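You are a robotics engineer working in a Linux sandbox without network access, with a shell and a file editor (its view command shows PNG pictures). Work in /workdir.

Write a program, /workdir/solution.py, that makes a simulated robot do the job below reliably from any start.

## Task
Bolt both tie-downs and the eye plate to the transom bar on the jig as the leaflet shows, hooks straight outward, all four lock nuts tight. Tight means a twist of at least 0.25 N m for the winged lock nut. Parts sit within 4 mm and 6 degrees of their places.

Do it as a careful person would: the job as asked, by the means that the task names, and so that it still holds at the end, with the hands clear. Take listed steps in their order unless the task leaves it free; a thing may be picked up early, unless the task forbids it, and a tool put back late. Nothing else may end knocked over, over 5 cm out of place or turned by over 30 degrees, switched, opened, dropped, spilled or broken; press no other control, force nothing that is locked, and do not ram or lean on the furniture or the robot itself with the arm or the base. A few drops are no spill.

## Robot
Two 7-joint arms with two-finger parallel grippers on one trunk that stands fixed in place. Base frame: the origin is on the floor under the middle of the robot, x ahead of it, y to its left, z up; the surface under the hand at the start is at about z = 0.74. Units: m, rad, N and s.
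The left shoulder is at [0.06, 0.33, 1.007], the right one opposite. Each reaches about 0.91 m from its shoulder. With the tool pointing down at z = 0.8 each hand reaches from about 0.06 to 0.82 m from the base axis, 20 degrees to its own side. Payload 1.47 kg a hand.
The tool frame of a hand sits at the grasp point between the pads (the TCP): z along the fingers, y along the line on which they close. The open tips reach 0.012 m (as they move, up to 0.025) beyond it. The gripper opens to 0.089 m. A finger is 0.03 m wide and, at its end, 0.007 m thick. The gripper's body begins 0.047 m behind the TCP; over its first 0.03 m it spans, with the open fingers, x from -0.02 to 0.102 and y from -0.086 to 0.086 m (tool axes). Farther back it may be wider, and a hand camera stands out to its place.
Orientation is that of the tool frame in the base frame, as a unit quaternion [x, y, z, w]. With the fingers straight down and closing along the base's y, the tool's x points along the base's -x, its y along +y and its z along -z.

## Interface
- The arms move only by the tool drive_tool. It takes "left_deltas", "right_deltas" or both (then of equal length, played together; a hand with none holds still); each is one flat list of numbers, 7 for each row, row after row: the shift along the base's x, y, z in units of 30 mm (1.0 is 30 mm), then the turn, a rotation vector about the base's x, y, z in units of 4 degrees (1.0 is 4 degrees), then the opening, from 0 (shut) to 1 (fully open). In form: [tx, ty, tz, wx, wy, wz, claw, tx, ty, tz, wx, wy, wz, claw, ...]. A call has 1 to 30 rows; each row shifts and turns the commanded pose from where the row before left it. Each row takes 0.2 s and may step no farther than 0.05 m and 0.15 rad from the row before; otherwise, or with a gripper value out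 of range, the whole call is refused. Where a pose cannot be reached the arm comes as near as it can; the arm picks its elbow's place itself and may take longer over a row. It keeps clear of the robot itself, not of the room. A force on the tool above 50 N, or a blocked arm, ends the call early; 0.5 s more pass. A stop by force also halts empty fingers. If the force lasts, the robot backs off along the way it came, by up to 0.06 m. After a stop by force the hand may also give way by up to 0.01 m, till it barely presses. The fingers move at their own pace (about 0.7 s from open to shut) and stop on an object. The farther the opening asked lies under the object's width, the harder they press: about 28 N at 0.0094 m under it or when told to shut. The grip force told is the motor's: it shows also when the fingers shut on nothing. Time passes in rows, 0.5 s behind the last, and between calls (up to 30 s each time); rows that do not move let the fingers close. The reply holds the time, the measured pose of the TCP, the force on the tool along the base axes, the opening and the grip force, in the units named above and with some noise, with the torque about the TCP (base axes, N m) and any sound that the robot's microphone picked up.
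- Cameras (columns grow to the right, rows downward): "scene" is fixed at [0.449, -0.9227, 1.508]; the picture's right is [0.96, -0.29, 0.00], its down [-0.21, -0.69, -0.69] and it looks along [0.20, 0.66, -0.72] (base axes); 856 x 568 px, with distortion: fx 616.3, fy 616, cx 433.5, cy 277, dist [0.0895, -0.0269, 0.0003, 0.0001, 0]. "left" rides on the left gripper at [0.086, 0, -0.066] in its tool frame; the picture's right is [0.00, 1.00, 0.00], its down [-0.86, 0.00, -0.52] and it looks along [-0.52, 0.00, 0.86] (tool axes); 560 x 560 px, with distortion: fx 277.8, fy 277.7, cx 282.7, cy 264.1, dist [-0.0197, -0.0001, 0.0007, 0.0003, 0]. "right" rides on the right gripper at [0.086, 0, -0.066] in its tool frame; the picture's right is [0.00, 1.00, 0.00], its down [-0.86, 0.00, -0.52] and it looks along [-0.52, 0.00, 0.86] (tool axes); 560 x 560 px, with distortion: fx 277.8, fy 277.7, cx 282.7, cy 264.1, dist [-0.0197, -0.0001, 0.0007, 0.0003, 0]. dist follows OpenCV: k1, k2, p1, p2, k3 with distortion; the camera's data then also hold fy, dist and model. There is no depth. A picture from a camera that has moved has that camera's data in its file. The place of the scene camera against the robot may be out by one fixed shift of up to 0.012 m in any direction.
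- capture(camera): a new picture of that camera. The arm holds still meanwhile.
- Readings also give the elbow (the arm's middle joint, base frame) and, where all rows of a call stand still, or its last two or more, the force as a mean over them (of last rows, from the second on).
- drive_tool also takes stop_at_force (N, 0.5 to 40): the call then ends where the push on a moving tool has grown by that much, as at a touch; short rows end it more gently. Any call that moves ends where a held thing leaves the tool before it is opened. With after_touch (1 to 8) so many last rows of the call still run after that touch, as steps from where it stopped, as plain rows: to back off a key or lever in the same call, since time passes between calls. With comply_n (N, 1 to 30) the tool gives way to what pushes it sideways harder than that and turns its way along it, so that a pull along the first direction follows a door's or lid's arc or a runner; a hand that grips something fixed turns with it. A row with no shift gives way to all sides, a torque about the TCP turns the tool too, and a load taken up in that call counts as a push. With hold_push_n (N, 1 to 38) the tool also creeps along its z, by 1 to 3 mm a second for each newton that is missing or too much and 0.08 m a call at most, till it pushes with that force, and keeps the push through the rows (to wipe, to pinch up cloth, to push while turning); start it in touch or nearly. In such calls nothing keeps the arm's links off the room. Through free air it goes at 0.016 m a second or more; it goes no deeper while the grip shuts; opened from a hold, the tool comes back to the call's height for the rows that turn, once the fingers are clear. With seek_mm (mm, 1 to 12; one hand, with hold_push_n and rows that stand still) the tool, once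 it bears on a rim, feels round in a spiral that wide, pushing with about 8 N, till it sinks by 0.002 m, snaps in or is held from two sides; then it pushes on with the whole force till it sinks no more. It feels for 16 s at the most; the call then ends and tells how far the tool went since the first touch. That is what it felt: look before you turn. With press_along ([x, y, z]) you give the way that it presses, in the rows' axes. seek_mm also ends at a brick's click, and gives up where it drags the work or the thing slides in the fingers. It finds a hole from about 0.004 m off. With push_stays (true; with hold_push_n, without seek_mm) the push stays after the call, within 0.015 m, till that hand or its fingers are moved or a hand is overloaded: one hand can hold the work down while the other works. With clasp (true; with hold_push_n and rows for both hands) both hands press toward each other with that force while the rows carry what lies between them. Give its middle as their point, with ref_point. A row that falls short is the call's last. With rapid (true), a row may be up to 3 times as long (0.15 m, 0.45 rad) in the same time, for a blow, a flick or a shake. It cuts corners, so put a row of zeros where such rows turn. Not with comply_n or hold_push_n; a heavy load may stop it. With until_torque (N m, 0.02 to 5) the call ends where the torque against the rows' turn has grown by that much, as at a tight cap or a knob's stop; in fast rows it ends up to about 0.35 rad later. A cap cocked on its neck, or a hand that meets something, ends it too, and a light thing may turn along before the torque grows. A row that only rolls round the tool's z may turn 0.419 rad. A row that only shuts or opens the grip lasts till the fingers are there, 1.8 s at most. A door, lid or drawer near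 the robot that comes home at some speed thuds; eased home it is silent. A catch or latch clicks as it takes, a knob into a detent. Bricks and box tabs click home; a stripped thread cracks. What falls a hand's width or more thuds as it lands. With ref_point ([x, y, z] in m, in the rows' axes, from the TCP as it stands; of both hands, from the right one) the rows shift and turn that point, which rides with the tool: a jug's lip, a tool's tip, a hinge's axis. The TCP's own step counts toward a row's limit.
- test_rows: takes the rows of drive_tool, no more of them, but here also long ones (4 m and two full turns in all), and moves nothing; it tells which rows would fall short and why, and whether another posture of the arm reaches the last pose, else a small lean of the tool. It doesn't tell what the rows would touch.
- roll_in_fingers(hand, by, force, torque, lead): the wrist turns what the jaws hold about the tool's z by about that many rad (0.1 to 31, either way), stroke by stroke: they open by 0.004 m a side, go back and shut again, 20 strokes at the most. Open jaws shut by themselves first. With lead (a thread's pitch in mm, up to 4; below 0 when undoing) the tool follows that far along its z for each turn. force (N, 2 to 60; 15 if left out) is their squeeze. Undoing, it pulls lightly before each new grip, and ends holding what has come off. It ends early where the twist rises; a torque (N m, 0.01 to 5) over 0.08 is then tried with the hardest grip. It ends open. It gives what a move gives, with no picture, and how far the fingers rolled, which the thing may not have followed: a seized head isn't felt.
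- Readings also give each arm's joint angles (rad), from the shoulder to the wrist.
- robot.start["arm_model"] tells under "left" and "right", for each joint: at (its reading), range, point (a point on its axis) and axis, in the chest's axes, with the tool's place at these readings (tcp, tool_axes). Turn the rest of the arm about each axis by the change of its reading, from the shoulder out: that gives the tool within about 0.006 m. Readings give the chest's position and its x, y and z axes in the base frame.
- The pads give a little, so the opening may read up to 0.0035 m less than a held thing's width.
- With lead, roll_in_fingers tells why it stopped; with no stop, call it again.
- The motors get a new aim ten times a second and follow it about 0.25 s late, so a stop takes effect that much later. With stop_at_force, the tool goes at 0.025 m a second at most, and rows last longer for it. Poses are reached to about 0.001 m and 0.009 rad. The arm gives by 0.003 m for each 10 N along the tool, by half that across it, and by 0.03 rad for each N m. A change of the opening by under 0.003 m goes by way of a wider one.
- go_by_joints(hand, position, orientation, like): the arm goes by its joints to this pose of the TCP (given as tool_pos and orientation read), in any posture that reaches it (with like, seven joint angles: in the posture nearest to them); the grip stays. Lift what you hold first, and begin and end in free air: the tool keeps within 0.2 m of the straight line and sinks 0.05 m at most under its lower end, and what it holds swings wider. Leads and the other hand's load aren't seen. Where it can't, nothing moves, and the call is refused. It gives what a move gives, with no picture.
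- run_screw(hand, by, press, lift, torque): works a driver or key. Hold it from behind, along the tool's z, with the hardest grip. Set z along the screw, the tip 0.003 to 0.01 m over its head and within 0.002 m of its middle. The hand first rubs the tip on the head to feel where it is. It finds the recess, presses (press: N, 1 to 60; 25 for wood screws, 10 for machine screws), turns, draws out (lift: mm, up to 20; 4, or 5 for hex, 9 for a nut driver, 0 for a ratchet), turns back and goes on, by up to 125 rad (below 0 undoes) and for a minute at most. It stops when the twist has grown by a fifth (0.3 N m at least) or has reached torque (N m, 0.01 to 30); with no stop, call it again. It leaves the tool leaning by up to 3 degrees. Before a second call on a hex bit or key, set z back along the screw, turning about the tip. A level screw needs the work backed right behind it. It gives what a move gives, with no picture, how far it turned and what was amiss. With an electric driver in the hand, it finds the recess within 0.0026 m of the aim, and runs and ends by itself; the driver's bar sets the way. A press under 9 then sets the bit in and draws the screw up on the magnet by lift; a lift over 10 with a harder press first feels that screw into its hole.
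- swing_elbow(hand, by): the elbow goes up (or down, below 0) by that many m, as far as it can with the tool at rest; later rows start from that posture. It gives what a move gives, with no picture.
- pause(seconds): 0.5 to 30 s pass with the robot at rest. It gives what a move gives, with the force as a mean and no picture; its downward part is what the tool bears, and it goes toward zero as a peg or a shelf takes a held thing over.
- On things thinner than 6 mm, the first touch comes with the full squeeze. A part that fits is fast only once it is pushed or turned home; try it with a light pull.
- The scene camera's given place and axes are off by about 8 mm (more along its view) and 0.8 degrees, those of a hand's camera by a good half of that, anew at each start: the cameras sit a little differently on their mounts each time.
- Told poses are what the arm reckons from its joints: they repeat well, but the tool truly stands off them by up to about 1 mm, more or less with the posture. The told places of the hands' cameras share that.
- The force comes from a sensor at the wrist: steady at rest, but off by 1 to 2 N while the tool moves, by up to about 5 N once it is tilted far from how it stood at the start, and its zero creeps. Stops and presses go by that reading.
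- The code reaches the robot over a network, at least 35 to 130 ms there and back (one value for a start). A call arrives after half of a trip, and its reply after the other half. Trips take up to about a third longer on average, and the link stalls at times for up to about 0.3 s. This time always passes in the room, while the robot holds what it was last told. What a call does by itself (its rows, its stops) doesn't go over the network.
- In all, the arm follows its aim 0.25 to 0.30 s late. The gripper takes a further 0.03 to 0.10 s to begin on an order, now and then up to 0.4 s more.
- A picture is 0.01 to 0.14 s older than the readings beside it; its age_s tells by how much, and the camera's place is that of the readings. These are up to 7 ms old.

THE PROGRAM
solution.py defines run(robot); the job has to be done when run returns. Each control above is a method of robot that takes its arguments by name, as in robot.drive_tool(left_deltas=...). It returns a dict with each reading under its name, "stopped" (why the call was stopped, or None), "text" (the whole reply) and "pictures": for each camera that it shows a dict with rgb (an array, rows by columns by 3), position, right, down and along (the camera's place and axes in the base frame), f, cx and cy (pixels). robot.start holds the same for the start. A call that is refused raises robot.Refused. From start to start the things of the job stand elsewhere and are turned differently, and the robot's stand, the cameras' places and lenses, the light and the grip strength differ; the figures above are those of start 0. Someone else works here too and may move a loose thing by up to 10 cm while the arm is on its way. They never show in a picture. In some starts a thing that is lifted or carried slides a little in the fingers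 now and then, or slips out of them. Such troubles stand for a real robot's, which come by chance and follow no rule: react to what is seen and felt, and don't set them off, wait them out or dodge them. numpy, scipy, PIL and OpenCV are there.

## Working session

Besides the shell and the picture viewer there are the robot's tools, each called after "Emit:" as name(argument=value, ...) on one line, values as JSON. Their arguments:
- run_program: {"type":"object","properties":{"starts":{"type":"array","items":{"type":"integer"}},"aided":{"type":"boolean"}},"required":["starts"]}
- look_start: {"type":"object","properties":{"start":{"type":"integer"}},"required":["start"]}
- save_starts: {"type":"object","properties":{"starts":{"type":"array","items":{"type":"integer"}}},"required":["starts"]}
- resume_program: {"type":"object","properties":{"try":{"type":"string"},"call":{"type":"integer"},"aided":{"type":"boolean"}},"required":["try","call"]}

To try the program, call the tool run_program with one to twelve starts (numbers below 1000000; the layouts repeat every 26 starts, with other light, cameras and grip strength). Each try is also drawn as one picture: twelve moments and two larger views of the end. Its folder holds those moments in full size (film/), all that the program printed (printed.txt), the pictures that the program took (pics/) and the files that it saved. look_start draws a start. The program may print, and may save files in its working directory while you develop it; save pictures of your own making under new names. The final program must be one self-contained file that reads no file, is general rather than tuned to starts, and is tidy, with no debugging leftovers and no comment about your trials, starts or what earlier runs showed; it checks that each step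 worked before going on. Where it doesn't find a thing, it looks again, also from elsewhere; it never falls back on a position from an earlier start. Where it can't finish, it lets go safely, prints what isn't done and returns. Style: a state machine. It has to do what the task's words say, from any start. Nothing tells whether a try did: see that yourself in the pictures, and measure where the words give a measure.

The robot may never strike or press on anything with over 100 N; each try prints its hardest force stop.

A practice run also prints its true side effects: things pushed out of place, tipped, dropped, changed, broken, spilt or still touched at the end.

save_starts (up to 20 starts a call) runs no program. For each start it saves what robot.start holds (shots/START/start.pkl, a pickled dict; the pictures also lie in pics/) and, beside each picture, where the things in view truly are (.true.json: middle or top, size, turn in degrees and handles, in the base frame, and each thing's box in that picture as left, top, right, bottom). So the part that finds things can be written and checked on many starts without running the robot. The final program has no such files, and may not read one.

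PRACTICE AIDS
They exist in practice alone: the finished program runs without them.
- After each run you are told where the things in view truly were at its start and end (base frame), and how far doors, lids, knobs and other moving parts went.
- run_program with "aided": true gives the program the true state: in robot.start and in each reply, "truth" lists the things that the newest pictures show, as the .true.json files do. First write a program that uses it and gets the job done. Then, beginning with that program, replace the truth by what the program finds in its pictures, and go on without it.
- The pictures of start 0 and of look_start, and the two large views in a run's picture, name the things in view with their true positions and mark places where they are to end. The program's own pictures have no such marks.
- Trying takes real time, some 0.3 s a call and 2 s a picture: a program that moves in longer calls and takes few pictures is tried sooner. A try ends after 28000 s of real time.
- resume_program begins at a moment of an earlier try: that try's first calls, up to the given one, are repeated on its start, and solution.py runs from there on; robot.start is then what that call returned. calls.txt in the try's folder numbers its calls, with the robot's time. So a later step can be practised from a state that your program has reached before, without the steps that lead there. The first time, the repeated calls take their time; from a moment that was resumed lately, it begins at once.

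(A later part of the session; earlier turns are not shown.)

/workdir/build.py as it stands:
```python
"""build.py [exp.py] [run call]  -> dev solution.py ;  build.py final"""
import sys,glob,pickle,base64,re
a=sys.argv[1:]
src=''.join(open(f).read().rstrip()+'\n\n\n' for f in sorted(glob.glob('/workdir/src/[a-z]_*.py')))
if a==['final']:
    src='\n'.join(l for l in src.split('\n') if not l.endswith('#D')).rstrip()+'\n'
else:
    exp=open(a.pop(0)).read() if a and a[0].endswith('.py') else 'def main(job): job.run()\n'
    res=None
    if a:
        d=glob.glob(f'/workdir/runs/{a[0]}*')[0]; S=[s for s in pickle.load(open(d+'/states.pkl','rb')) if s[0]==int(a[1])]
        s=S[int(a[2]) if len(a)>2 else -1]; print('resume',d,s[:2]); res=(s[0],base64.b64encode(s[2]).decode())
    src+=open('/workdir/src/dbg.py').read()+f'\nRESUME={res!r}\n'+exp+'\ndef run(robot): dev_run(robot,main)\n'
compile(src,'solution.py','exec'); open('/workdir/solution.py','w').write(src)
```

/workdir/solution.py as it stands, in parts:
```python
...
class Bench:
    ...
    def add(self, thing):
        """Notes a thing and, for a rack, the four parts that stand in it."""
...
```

```bash
cd /workdir; export OMP_NUM_THREADS=1; python3 build.py; (timeout 200 python3 -u fake.py 11 0 > f1.out 2>&1 &); (timeout 200 python3 -u fake.py 21 1 > f2.out 2>&1 &); for d in runs/030_*; do echo "== $d"; grep -E "SETBACK|UNCONF|FORK MISS|missing" $d/log.txt | cut -c1-120 | head -12; done; cat src/c_view.py
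```

```text
== runs/030_start156
[354 646s] SETBACK APPROACH the tie-down is not where it was seen
[640 1202s] SETBACK ALIGN the part has slipped out of the fingers
== runs/030_start159
[155 294s] SETBACK ALIGN the part has slipped out of the fingers
[250 469s] SETBACK PICK the fingers did not close on the wide washer
[270 511s] SETBACK PICK the fingers did not close on the wide washer
[291 554s] SETBACK PICK the fingers did not close on the wide washer
[311 597s] SETBACK PICK the fingers did not close on the wide washer
[331 638s] SETBACK PICK the fingers did not close on the wide washer
[352 681s] SETBACK PICK the fingers did not close on the wide washer
[372 723s] SETBACK PICK the fingers did not close on the wide washer
[393 766s] SETBACK PICK the fingers did not close on the wide washer
[413 808s] SETBACK PICK the fingers did not close on the wide washer
[433 848s] SETBACK PICK the fingers did not close on the wide washer
[453 889s] SETBACK PICK the fingers did not close on the wide washer
== runs/030_start160
[214 416s] SETBACK INSERT the part has slipped out of the fingers
[224 432s] UNCONFIRMED wide washer 0.44
[232 446s] SETBACK CHECK the wide washer is not on its seat
[256 503s] SETBACK CHOOSE no way is left to mount the wide washer
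== runs/030_start161
[37 94s] SETBACK APPROACH the wing nut is not where it was seen
== runs/030_start163
== runs/030_start169
== runs/030_start170
[138 301s] SETBACK ALIGN the part has slipped out of the fingers
== runs/030_start171
== runs/030_start175
== runs/030_start177
[751 1479s] SETBACK APPROACH the wing nut is not where it was seen
== runs/030_start178
== runs/030_start180
[382 704s] SETBACK APPROACH the tie-down is not where it was seen
# ---------------------------------------------------------------- pictures


def told_pose(picture):
    axes = np.array([picture["right"], picture["down"], picture["along"]]).T
    return Pose(picture["position"], Rotation.from_matrix(axes).as_matrix())


def edge_field(tones, faint=0.035):
    """Edges as complex numbers: the strength up to 1, at twice the edge's angle from the first axis."""
    slope = (cv2.Sobel(tones, cv2.CV_32F, 1, 0) - 1j * cv2.Sobel(tones, cv2.CV_32F, 0, 1)) / 8
    return (slope ** 2).sum(2) / ((np.abs(slope) ** 2).sum(2) + faint ** 2)


class View:
    """A picture of a hand's camera with its geometry."""

    def __init__(self, picture, mount, camera, width):
        self.rgb = picture["rgb"]
        self.lens = np.array([[picture["f"], 0, picture["cx"]],
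                              [0, picture.get("fy", picture["f"]), picture["cy"]], [0, 0, 1.0]])
        self.dist = np.array(picture.get("dist", np.zeros(5)), float)
        self.told = told_pose(picture)
        self.tool, self.width = self.told @ camera.inverse, width
        self.remount(mount)

    def remount(self, mount):
        """Corrects the told pose by the camera's shift and turn on its mount."""
        self.place = self.told.carry(mount[:3])
        self.axes = self.told.axes @ turn(mount[3:])

    def project(self, points):
        local = (np.asarray(points) - self.place) @ self.axes
        depth = np.maximum(local[..., 2], 1e-3)
        x, y = local[..., 0] / depth, local[..., 1] / depth
        r2 = np.minimum(x * x + y * y, 4.0)
        k1, k2, p1, p2, k3 = self.dist
        gain = 1 + r2 * (k1 + r2 * (k2 + r2 * k3))
        u = x * gain + 2 * p1 * x * y + p2 * (r2 + 2 * x * x)
        v = y * gain + p1 * (r2 + 2 * y * y) + 2 * p2 * x * y
        return np.stack([u * self.lens[0, 0] + self.lens[0, 2], v * self.lens[1, 1] + self.lens[1, 2]], -1)

    def on_level(self, pixels, z):
        """Where the rays of these pixels meet the level z."""
        flat = cv2.undistortPoints(np.asarray(pixels, float).reshape(-1, 1, 2), self.lens, self.dist)[:, 0]
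        rays = np.c_[flat, np.ones(len(flat))] @ self.axes.T
        return self.place + rays * ((z - self.place[2]) / rays[:, 2])[:, None]

    @cached_property
    def colours(self):
        return cv2.GaussianBlur(self.rgb.astype(np.float32) / 255, None, 0.6)

    @cached_property
    def tones(self):
        return np.log(self.colours + 0.12)

    @cached_property
    def edges(self):
        field = edge_field(cv2.GaussianBlur(self.tones, None, 0.6), 0.025)
        return field.real.copy(), field.imag.copy()

    @staticmethod
    def sample(image, pixels):
        return cv2.remap(image, np.asarray(pixels, np.float32), None, cv2.INTER_LINEAR)

    def sees(self, points):
        """Which points the gripper does not hide: those clear of it, and those between its pads."""
        x, y, z = self.tool.inverse.carry(points).T
        held = (np.abs(y) < self.width / 2 - 0.5 * MM) & (np.abs(x) < 0.025) & (np.abs(z) < 0.03)
        return held | (self.sample(self.clear, self.project(points)[:, None])[:, 0] > 0)

    def showing(self, edges, pose):
        """Those of the edges, given in the frame of the pose, that the gripper does not hide."""
        return edges[self.sees(pose.carry(edges[:, :3]))] if len(edges) else edges

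    def tone(self, points):
        """How light these points are in blue, which tells steel from wood; not a number where most are hidden."""
        seen = self.sees(points)
        if seen.mean() < 0.6:
            return np.nan
        return np.median(self.sample(self.tones, self.project(points[seen])[:, None])[..., 2])

    @cached_property
    def clear(self):
        """1 where the picture shows the room, 0 where it shows the gripper."""
        mask = np.zeros(self.rgb.shape[:2], np.uint8)
        mask[3:-3, 3:-3] = 1
        gap, tip = self.width / 2, tip_reach(self.width)
        pieces = [[(gap - 0.001, tip + 0.001), (gap + 0.008, tip + 0.001), (gap - 0.001, tip - 0.06),
                   (gap + 0.008, tip - 0.06)],
                  [(gap, tip - 0.016), (gap + 0.014, tip - 0.016), (gap, tip - 0.06), (gap + 0.03, tip - 0.045)],
                  [(gap, tip - 0.05), (gap + 0.032, tip - 0.043), (0.0, -0.09), (0.07, -0.08)]]
        solids = [[(x, side * y, z) for x in (-0.018, 0.018) for y, z in piece]
                  for piece in pieces for side in (-1, 1)]
        solids.append([(x, y, z) for x in (-0.03, 0.037) for y in (-0.05, 0.05) for z in (-0.085, -0.045)])
        for solid in solids:
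            corners = self.project(self.tool.carry(solid))
            cv2.fillConvexPoly(mask, cv2.convexHull(np.clip(corners, -5000, 5000).astype(np.int32)), 0)
        return cv2.erode(mask, np.ones((5, 5), np.uint8))

    def from_above(self, image, corner, shape, pitch, z):
        """The image laid on the level z (rows along x, columns along y), and where it is valid."""
        x, y = np.meshgrid(np.arange(shape[0]) * pitch, np.arange(shape[1]) * pitch, indexing="ij")
        pixels = self.project(np.stack([x + corner[0], y + corner[1], np.full(shape, z)], -1)).astype(np.float32)
        return (cv2.remap(image, pixels, None, cv2.INTER_LINEAR),
                cv2.remap(self.clear, pixels, None, cv2.INTER_NEAREST))


def bench_matches(views, middle, search):
    """Pairs of pixels that show the same spot of the bench's grain, for each pair of views."""
    pitch, half, size = MM, 18, 500
    corner = np.asarray(middle[:2]) - size * pitch / 2
    grains, valids = [], []
    for view in views:
        light = np.log(view.rgb.astype(np.float32).mean(2) + 10)
        flat, valid = view.from_above(light, corner, (size, size), pitch, TABLE)
        grain = cv2.GaussianBlur(flat, None, 1.4) - cv2.GaussianBlur(flat, None, 5)
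        plain = (cv2.GaussianBlur(np.abs(grain), None, 2) < 0.05).astype(np.uint8) & valid
        grains.append(np.clip(grain, -0.05, 0.05))
        valids.append(cv2.erode(plain, np.ones((2 * half + 3, 2 * half + 3), np.uint8)))
    matches = []
    spots = range(half + search, size - half - search, 16)
    for first, second in combinations(range(len(views)), 2):
        pairs = []
        for i, j in product(spots, spots):
            if not (valids[first][i, j] and valids[second][i, j]):
                continue
            wide = half + search
            score = cv2.matchTemplate(grains[second][i - wide:i + wide + 1, j - wide:j + wide + 1],
                                      grains[first][i - half:i + half + 1, j - half:j + half + 1],
                                      cv2.TM_CCOEFF_NORMED)
            a, b = np.unravel_index(score.argmax(), score.shape)
            if score[a, b] > 0.5 and 0 < min(a, b) and max(a, b) < 2 * search:
                pairs.append([(i, j), (i + a - search + crest(*score[a - 1:a + 2, b]),
                                       j + b - search + crest(*score[a, b - 1:b + 2]))])
        if len(pairs) >= 5:
            spots_seen = np.dstack([corner + np.array(pairs) * pitch, np.full((len(pairs), 2), TABLE)])
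            matches.append((views[first], views[first].project(spots_seen[:, 0]),
                            views[second], views[second].project(spots_seen[:, 1])))
    return matches


def crest(before, at, after):
    """Where the parabola through three samples peaks, in steps from the middle one."""
    return np.clip(0.5 * (before - after) / np.minimum(before - 2 * at + after, -1e-9), -1, 1)


def solve_mount(views, middle):
    """How the camera sits on its mount: so that all views agree on the bench's grain.

    Returns the mount and how many matches it explains.
    """
    scale = np.array([5 * MM] * 3 + [0.5 * DEG] * 3)
    mount, matches = np.zeros(6), []

    def misses(trial, matches):
        for view in views:
            view.remount(trial)
        return [(a.on_level(in_a, TABLE) - b.on_level(in_b, TABLE))[:, :2] / MM for a, in_a, b, in_b in matches]

    def residuals(trial, matches):
        weighted = [miss.ravel() * 0.25 / (match[0].place[2] - TABLE)
                    for miss, match in zip(misses(trial, matches), matches)]
        return np.concatenate(weighted + [0.3 * trial / scale])

    for search, softness in ((26, 3.0), (8, 1.0), (4, 0.6)):
        misses(mount, matches)
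        matches = bench_matches(views, middle, search)
        mount = least_squares(residuals, mount, args=(matches,), loss="cauchy", f_scale=softness, x_scale=scale).x
        agreeing = sum(int((np.hypot(*miss.T) < 1.5).sum()) for miss in misses(mount, matches))
    return mount, agreeing
```

```bash
cd /workdir; cat src/d_find.py; cat build.py
```

```text
# ---------------------------------------------------------------- finding things by their edges

LAYER = 3 * MM


def ring(x, z, radius, count=20, arc=(0, 360)):
    """A level circle round (x, 0, z), in mm, as rows of a point and the edge's direction there."""
    angles = (arc[0] + (np.arange(count) + 0.5) / count * (arc[1] - arc[0])) * DEG
    return np.array([[*((radius * unit(a) + [x, 0, z]) * MM), *unit(a + np.pi / 2)] for a in angles])


def stroke(start, end, count):
    """A straight edge between two points given in mm."""
    start, end = np.array(start, float), np.array(end, float)
    way = (end - start) / np.linalg.norm(end - start)
    return np.array([[*((start + share * (end - start)) * MM), *way] for share in (np.arange(count) + 0.5) / count])


def outline(corners):
    return np.vstack([stroke(a, b, round(np.linalg.norm(np.subtract(a, b)) / 3)) for a, b in zip(corners, corners[1:])])


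def frame(length, width, z, corner=2.0):
    """The edges of a level rectangle, without its corners."""
    a, b = length / 2, width / 2
    return np.vstack([stroke((corner - a, s * b, z), (a - corner, s * b, z), 24) for s in (-1, 1)]
                     + [stroke((s * a, corner - b, z), (s * a, b - corner, z), 8) for s in (-1, 1)])


def carried(pose, edges):
    return np.hstack([pose.carry(edges[:, :3]), edges[:, 3:] @ pose.axes.T])


def row_of_four(pitch):
    return (np.arange(4) - 1.5) * pitch


class Shape:
    """A thing's edges in its own frame, and the turn after which they repeat.

    A sweep has to score it at least this high; the contrasts tell it from things with like edges.
    """

    def __init__(self, edges, period, least, contrasts=()):
        self.edges, self.period, self.least, self.contrasts = np.vstack(edges), period, least, contrasts
        self.span = np.hypot(*self.edges[:, :2].T).max()
        self.top = self.edges[self.edges[:, 2] == self.edges[:, 2].max()]

    def laid(self, pose):
        """The shape at a pose over a level; leaning, it has its edges sorted into layers."""
        if pose.axes[2, 2] == 1:
            return self
        edges = carried(pose, self.edges)
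        edges[:, 2] = np.round(edges[:, 2] / LAYER) * LAYER
        return Shape([edges], 2 * np.pi, self.least)

    def looks_right(self, views, pose):
        for lighter, darker, least in self.contrasts:
            steps = np.array([view.tone(pose.carry(lighter[:, :3])) - view.tone(pose.carry(darker[:, :3]))
                              for view in views])
            if np.isnan(steps).all() or np.nanmedian(steps) < least:
                return False
        return True


def sweep(views, shape, middle, reach, feet, obstacles):
    """The poses within reach of middle, on any of the levels feet, where the views show the shape, with scores."""
    pitch = 2 * MM if shape.span > 0.04 else 1.25 * MM
    half = np.ceil((np.asarray(reach) * [1, 1] + shape.span) / pitch).astype(int)
    size = tuple(next_fast_len(2 * h + 1) for h in half)
    corner = np.asarray(middle[:2]) - half * pitch
    x, y = np.meshgrid(*(c + np.arange(n) * pitch for c, n in zip(corner, size)), indexing="ij")

    @cache
    def spectrum(z):
        total, seen, spots = 0, 0, np.dstack([x, y, np.full(size, z + 4 * MM)])[::4, ::4]
        for view in views:
            flat, valid = view.from_above(view.tones, corner, size, pitch, z)
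            hidden = obstacles.hide(spots.reshape(-1, 3), view.place).reshape(spots.shape[:2])
            valid = valid & ~hidden.repeat(4, 0).repeat(4, 1)[:size[0], :size[1]]
            total, seen = total + edge_field(flat) * valid, seen + valid
        return fft2((total / np.maximum(seen, 1)).astype(np.complex64))

    best, best_yaw = np.full((len(feet), *size), -1.0), np.zeros((len(feet), *size))
    for yaw in np.linspace(0, shape.period, 1 + int(shape.period * shape.span / (1.6 * pitch)), endpoint=False):
        totals = np.zeros(best.shape, np.complex64)
        for level in np.unique(shape.edges[:, 2]):
            edges = shape.edges[shape.edges[:, 2] == level]
            cells = np.round(edges[:, :3] @ yawed(yaw).T / pitch).astype(int)
            stencil = np.zeros(size, np.complex64)
            np.add.at(stencil, (cells[:, 0], cells[:, 1]), np.exp(2j * (bearing(edges[:, 3:]) + yaw)))
            totals += np.array([spectrum(round(foot + level, 4)) for foot in feet]) * fft2(stencil).conj()
        score = ifft2(totals).real / len(shape.edges)
        best_yaw[score > best] = yaw
        best = np.maximum(best, score)
    best[:, (np.abs(np.dstack([x, y]) - middle[:2]) > reach).any(2)] = -1
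    peaks = np.argwhere((best == maximum_filter(best, (1, 9, 9))) & (best > shape.least))
    peaks = sorted(map(tuple, peaks), key=lambda cell: -best[cell])
    return [(best[k, i, j], Pose((x[i, j], y[i, j], feet[k]), best_yaw[k, i, j])) for k, i, j in peaks]


def agreement(view, points, ways, shifts=np.zeros(3)):
    """How clearly the view shows an edge that runs this way, at each of the points."""
    along = view.project(points + ways * MM) - view.project(points)
    phase = 2 * np.arctan2(along[:, 0], along[:, 1])
    pixels = view.project(points + shifts.reshape(-1, 1, 3))
    return view.sample(view.edges[0], pixels) * np.cos(phase) + view.sample(view.edges[1], pixels) * np.sin(phase)


def find_edges(view, points, ways, reach):
    """Looks across each edge for the strongest step near it: pixels, their normals, visible, found."""
    pixels = view.project(points)
    along = view.project(points + ways * MM) - pixels
    normals = along[:, ::-1] * [1, -1] / (np.linalg.norm(along, axis=1, keepdims=True) + 1e-9)
    steps = np.arange(-reach - 1, reach + 1.01, 0.5)
    profile = view.sample(view.colours, pixels[:, None] + steps[:, None] * normals[:, None])
    slope = np.linalg.norm(profile[:, 2:] - profile[:, :-2], axis=2)
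    inner = slope[:, 1:-1]
    peaks = np.where((inner >= slope[:, :-2]) & (inner >= slope[:, 2:]), inner, 0)
    best = (peaks / (1 + (steps[2:-2] / reach) ** 2)).argmax(1)
    rows = np.arange(len(best))
    offset = steps[2:-2][best] + 0.5 * crest(slope[rows, best], inner[rows, best], slope[rows, best + 2])
    visible = view.sees(points)
    distinct = peaks[rows, best] > 0.05 * np.minimum(profile.mean((1, 2)) + 0.12, 0.5)
    return pixels + normals * offset[:, None], normals, visible, visible & distinct


def fit(views, edges, pose, freedom, reaches=(4, 2, 1.5), about=None):
    """Moves the pose until the edges lie on those of the views.

    freedom tells how far the pose may be off, along and about its own axes or those of the pose about.
    Returns the pose, and the share of the visible edge points that the views confirm.
    """
    freedom = np.asarray(freedom, float)
    free = freedom > 0
    about = about or pose
    inside = about.inverse @ pose
    change = np.zeros(free.sum() + 3 * len(views))

    def posed(change):
        step = np.zeros(6)
        step[free] = change[:free.sum()] * freedom[free]
        return about @ Pose(step[:3], turn(step[3:])) @ inside

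    def placed(change):
        points = posed(change).carry(edges[:, :3])
        return [points + slack * 0.5 * MM * (len(views) > 1) for slack in change[free.sum():].reshape(-1, 3)]

    def misses(change, found):
        return np.concatenate([((view.project(points[ok]) - pixels[ok]) * normals[ok]).sum(1)
                               for view, points, (pixels, normals, _, ok) in zip(views, placed(change), found)])

    for reach in reaches:
        ways = edges[:, 3:] @ posed(change).axes.T
        found = [find_edges(view, points, ways, reach) for view, points in zip(views, placed(change))]
        softness = 0.25 * reach
        change = least_squares(lambda trial: np.r_[misses(trial, found), 0.3 * trial], change,
                               loss="cauchy", f_scale=softness, max_nfev=12).x
    visible = sum(int(seen.sum()) for _, _, seen, _ in found)
    return posed(change), (np.abs(misses(change, found)) < 0.7).sum() / max(visible, 0.5 * len(edges))


def sight(view, edges, pose, freedom, about=None):
    """Like fit, but first tries the whole of the freedom on a grid."""
    about = about or pose
    inside = about.inverse @ pose
    shown = view.showing(edges, pose)
    if len(shown) < 6:
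        return pose, 0.0
    points, ways = inside.carry(shown[:, :3]), shown[:, 3:] @ inside.axes.T
    pitch = 1.5 * np.median(np.linalg.norm(about.carry(points) - view.place, axis=1)) / view.lens[0, 0]
    levers = [np.percentile(np.linalg.norm(np.cross(points, axis), axis=1), 80) for axis in np.eye(3)]
    steps = pitch / np.r_[1, 1, 1, levers]
    ticks = [np.linspace(-span, span, 1 + 2 * round(span / step)) if span > step else [0.0]
             for span, step in zip(freedom, steps)]
    shifts = np.array(list(product(*ticks[:3])))
    best = (-np.inf, pose)
    for angles in product(*ticks[3:]):
        turned = about @ Pose((0, 0, 0), turn(angles))
        scores = agreement(view, turned.carry(points), ways @ turned.axes.T, shifts @ about.axes.T).mean(1)
        if scores.max() > best[0]:
            best = (scores.max(), about @ Pose(shifts[scores.argmax()], turn(angles)) @ inside)
    pivot = Pose(best[1].carry(pose.inverse.carry(about.place)), about.axes)
    return fit([view], edges, best[1], freedom, (2.5, 1.5), pivot)


def on_level(shift, angle=0.0):
    """The freedom of a thing that stands on something level."""
    return shift, shift, 0, 0, 0, angle


ON_LEVEL = on_level(5 * MM, 5 * DEG)
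"""build.py [exp.py] [run call]  -> dev solution.py ;  build.py final"""
import sys,glob,pickle,base64,re
a=sys.argv[1:]
src=''.join(open(f).read().rstrip()+'\n\n\n' for f in sorted(glob.glob('/workdir/src/[a-z]_*.py')))
if a==['final']:
    src='\n'.join(l for l in src.split('\n') if not l.endswith('#D')).rstrip()+'\n'
else:
    exp=open(a.pop(0)).read() if a and a[0].endswith('.py') else 'def main(job): job.run()\n'
    res=None
    if a:
        d=glob.glob(f'/workdir/runs/{a[0]}*')[0]; S=[s for s in pickle.load(open(d+'/states.pkl','rb')) if s[0]==int(a[1])]
        s=S[int(a[2]) if len(a)>2 else -1]; print('resume',d,s[:2]); res=(s[0],base64.b64encode(s[2]).decode())
    src+=open('/workdir/src/dbg.py').read()+f'\nRESUME={res!r}\n'+exp+'\ndef run(robot): dev_run(robot,main)\n'
compile(src,'solution.py','exec'); open('/workdir/solution.py','w').write(src)
```

```bash
cd /workdir; sleep 75; tail -4 f1.out; echo; tail -12 f2.out; pgrep -f fake.py
```

```text
done: all parts are mounted and all four nuts are tight
== layout 11 seed 0 calls 774 setbacks 0 67 s

insert: the part has slipped out of the fingers
check_bolt: the bolt does not stand upright
straighten: the left arm was stopped on its way: blocked
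check_bolt: the bolt does not stand upright
check_bolt: the bolt does not stand upright
pick: the fingers met something on their way down to the wide washer
check_bolt: the bolt does not stand upright
approach: the gold washer is not where it was seen
12764
12768
```

```bash
cd /workdir; sleep 20; tail -5 f2.out; cp -r src old/v7src 2>/dev/null; python3 build.py final; python3 - <<'E'
import ast,re,collections
src=open('/workdir/solution.py').read(); T=ast.parse(src)
names=collections.Counter(re.findall(r'[A-Za-z_]\w*',re.sub(r'""".*?"""','',src,flags=re.S)))
defs=set()
for n in ast.walk(T):
    if isinstance(n,(ast.FunctionDef,ast.ClassDef)): defs.add(n.name)
    if isinstance(n,(ast.Import,ast.ImportFrom)): defs|={a.asname or a.name for a in n.names}
    if isinstance(n,ast.Name) and isinstance(n.ctx,ast.Store): defs.add(n.id)
    if isinstance(n,ast.Attribute) and isinstance(n.ctx,ast.Store): defs.add(n.attr)
print('once:',sorted(d for d in defs if names[d]<2))
for f in ast.walk(T):
    if isinstance(f,ast.FunctionDef):
        st={n.id for n in ast.walk(f) if isinstance(n,ast.Name) and isinstance(n.ctx,ast.Store)}|{a.arg for a in f.args.args}
        ld={n.id for n in ast.walk(f) if isinstance(n,ast.Name) and isinstance(n.ctx,ast.Load)}
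        if st-ld-{'_','self'}: print(f.name,st-ld-{'_','self'})
import builtins
alln={n.id for n in ast.walk(T) if isinstance(n,ast.Name) and isinstance(n.ctx,ast.Load)}
args={a.arg for n in ast.walk(T) if isinstance(n,ast.arguments) for a in n.args+n.kwonlyargs+[x for x in (n.vararg,n.kwarg) if x]}|{n.name for n in ast.walk(T) if isinstance(n,ast.ExceptHandler)}
print('undefined:',alln-defs-args-set(dir(builtins)))
print(len(src.split('\n')),max(map(len,src.split('\n'))))
E
grep -nE "dbg|checkpoint|traceback|#D|open\(|pickle|truth" solution.py; grep -n "#" solution.py | cut -c1-150; grep -n -B1 -A1 -P "^\s+$" solution.py | head; python3 -c "import solution"; sed -n 1,60p fake.py
```

```text
approach: the gold washer is not where it was seen
pick: the fingers met something on their way down to the gold washer
review: the left arm was stopped on its way: blocked
done: all parts are mounted and all four nuts are tight
== layout 21 seed 1 calls 1120 setbacks 10 106 s
once: ['__add__', '__matmul__', '__sub__', 'align', 'approach', 'check', 'check_bolt', 'choose', 'drag', 'finish', 'insert', 'locate', 'pick', 'recover', 'run_down', 'set_down', 'straighten', 'survey', 'thread', 'tighten']
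undefined: set()
2226 120
107:# ---------------------------------------------------------------- the arms
306:# ---------------------------------------------------------------- pictures
479:# ---------------------------------------------------------------- finding things by their edges
673:# ---------------------------------------------------------------- the parts (sizes in mm)
832:LIGHT = 3.2 * MM  # a squeeze under which the pads do not ride over a washer's rim
835:HOOKED = 9  # how deep the finger tips go into the bar's holes
940:# ---------------------------------------------------------------- room and reach
1075:# ---------------------------------------------------------------- what is on the bench
1079:            WIDE: 4, GOLD: 4, BOLT: 4}  # the plainest first: what is found rules out its look-alikes
1274:# ---------------------------------------------------------------- planning one carry
1515:# ---------------------------------------------------------------- moves with an eye on the bench
1665:# ---------------------------------------------------------------- the job
1692:VANTAGES = ((0.61, 0.41), (0.76, 0.29), (0.66, 0.34), (0.56, 0.29))  # the camera's x, and its height over the bench
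1693:LOOKS = (((-70, 10), (0, 31), (70, 10), (145, 5)), ((110, 0), (0, 0), (-110, 0), (-150, 5)))  # swings and tilts
1696:FAINT, FAIR, SURE = 0.3, 0.45, 0.6  # shares of a thing's edges that a picture confirms
1697:SNUG, TIGHT = 0.15, 0.42  # N m
1699:PATIENCE = 16  # setbacks after which no new carry is begun
1786:    # ------------------------------------------------------------ finding
1911:    # ------------------------------------------------------------ taking and leaving
1978:    # ------------------------------------------------------------ mounting
2187:    # ------------------------------------------------------------ setbacks and the end
"""offline smoke test of the state machine: fake.py layout [seed]  (seed>0 injects failures)"""
from dev import *
import random, io, contextlib
import dev; dev.dbg=lambda *a,**k:(print(*a) if 'Error' in str(a[0]) else None); dev.checkpoint=lambda *a: None
dev.traceback=__import__('traceback'); dev.err=lambda *a: ""
class Refused(Exception): pass
class Robot:
    Refused=Refused
    def __init__(s,i,p):
        s.start=pickle.load(open(f'/workdir/shots/{i}/start.pkl','rb')); s.now=dict(s.start); s.p=p; s.n=0
        s.pose={k:Pose(s.start[k+'_tool_pos'],Rotation.from_quat(s.start[k+'_orientation']).as_matrix()) for k in('left','right')}
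        s.cam={k:s.pose[k].inverse@told_pose(s.start['pictures'][k]) for k in s.pose}
    def reply(s,stopped=None):
        s.n+=1; r=dict(s.now); r['stopped']=stopped; r['time_s']=s.n
        for k,p in s.pose.items():
            r[k+'_tool_pos']=p.place.tolist(); r[k+'_orientation']=Rotation.from_matrix(p.axes).as_quat().tolist(); r[k+'_joint angles']=[0,0,1.1*(random.random()<s.p),0,0,0.7,0]
            f=s.job.fork; r[k+'_wrist_torque']=(-p.axes[:,2]*(max(0,f.turns-5.8)*8 if f and f.engaged else 0)).tolist()
        s.now=r; return r
    def go_by_joints(s,hand,position,orientation,like): s.pose[hand]=Pose(position,Rotation.from_quat(orientation).as_matrix()); return s.reply()
    def capture(s,camera):
        r=s.reply(); c=s.pose[camera]@s.cam[camera]
        r['pictures']={camera:dict(s.start['pictures'][camera],position=c.place,right=c.axes[:,0],down=c.axes[:,1],along=c.axes[:,2])}; return r
    def drive_tool(s,**a):
        k='left' if 'left_deltas' in a else 'right'; rows=np.reshape(a[k+'_deltas'],(-1,7)); j=s.job; stop=None
        assert 1<=len(rows)<=30 and (rows[:,6]>=0).all() and (rows[:,6]<=1).all()
        ax=s.pose[k].axes
        for r in rows:
            lim=0.419 if np.linalg.norm(np.cross(r[3:6],ax[:,2]))<0.02*np.linalg.norm(r[3:6]) and np.linalg.norm(r[:3])<0.04 else 0.15
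            if np.linalg.norm(r[:3])*.03>.05 or np.linalg.norm(r[3:6])*4*DEG>lim: print('ROW TOO LONG',j.state,r); raise Refused('row')
            ax=turn(r[3:6]*4*DEG)@ax
        if j.state is State.THREAD and rows[0,2]>0 and 'stop_at_force' in a and random.random()>3*s.p: rows=rows[:0]; stop='pull'
        elif random.random()<s.p/4: rows=rows[:len(rows)//2]; stop=random.choice(['force','a thing has left the tool' if j.held else 'blocked'])
        for r in rows: s.pose[k]=Pose(s.pose[k].place+r[:3]*.03,turn(r[3:6]*4*DEG)@s.pose[k].axes)
        w=a[k+'_deltas'][-1]*FULL_OPENING
        if (j.held or j.state is State.PICK) and j.arm.side==k and not (stop and 'left' in stop): w=max(w,j.plan.grasp.width-MM)
        s.now[k+'_grip_width']=w
        return s.reply(stop)
def trial(i,seed):
    random.seed(seed); R=Robot(i,0.03*(seed>0)); j=R.job=Job(Link(R)); B=j.bench; true=bench(i); seen=set()
    dev.solve_mount=lambda v,m:(np.zeros(6),500)
    def stock(views):
        if not B.things: B.things+=true.things
        for t in true.things:
            if t not in B.things: t.rack=None; t.pose=Pose((0.55,-0.45,TABLE)); B.things.append(t)
    B.take_stock=stock; B.review=lambda v:None
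    pin=B.pinpoint
    def pinpoint(view,edges,pose,freedom,landmarks=()):
        if (j.state,j.kind) not in seen: seen.add((j.state,j.kind)); pin(view,edges,pose,freedom,landmarks)
        return pose,(0.9 if random.random()>(20 if j.state in(State.CHECK,State.CHECK_BOLT) else 2)*R.p*(seed%2)+R.p else random.choice([0.1,0.4]))
    B.pinpoint=pinpoint
    real=shows_bolt
    def shows(view,socket):
        if 'bolt' not in seen: seen.add('bolt'); real(view,socket)
        return random.random()>20*R.p*(seed%2)+R.p
    dev.shows_bolt=shows
    fa=B.find_again
    def again(t,views,m,r,po):
        if t.kind not in seen and t.kind.grasps and seed==1: seen.add(t.kind); k=dict(t.__dict__); B.find_again=fa; kr=t.rack and dict(t.rack.__dict__); fa(t,views,m,r,po); B.find_again=again; t.__dict__.update(k); t.rack and t.rack.__dict__.update(kr)
        if j.state is State.CHECK or random.random()<.1: return False
        if t.rack and random.random()<.3: t.pose=t.rack.pose@t.nook; return True
```

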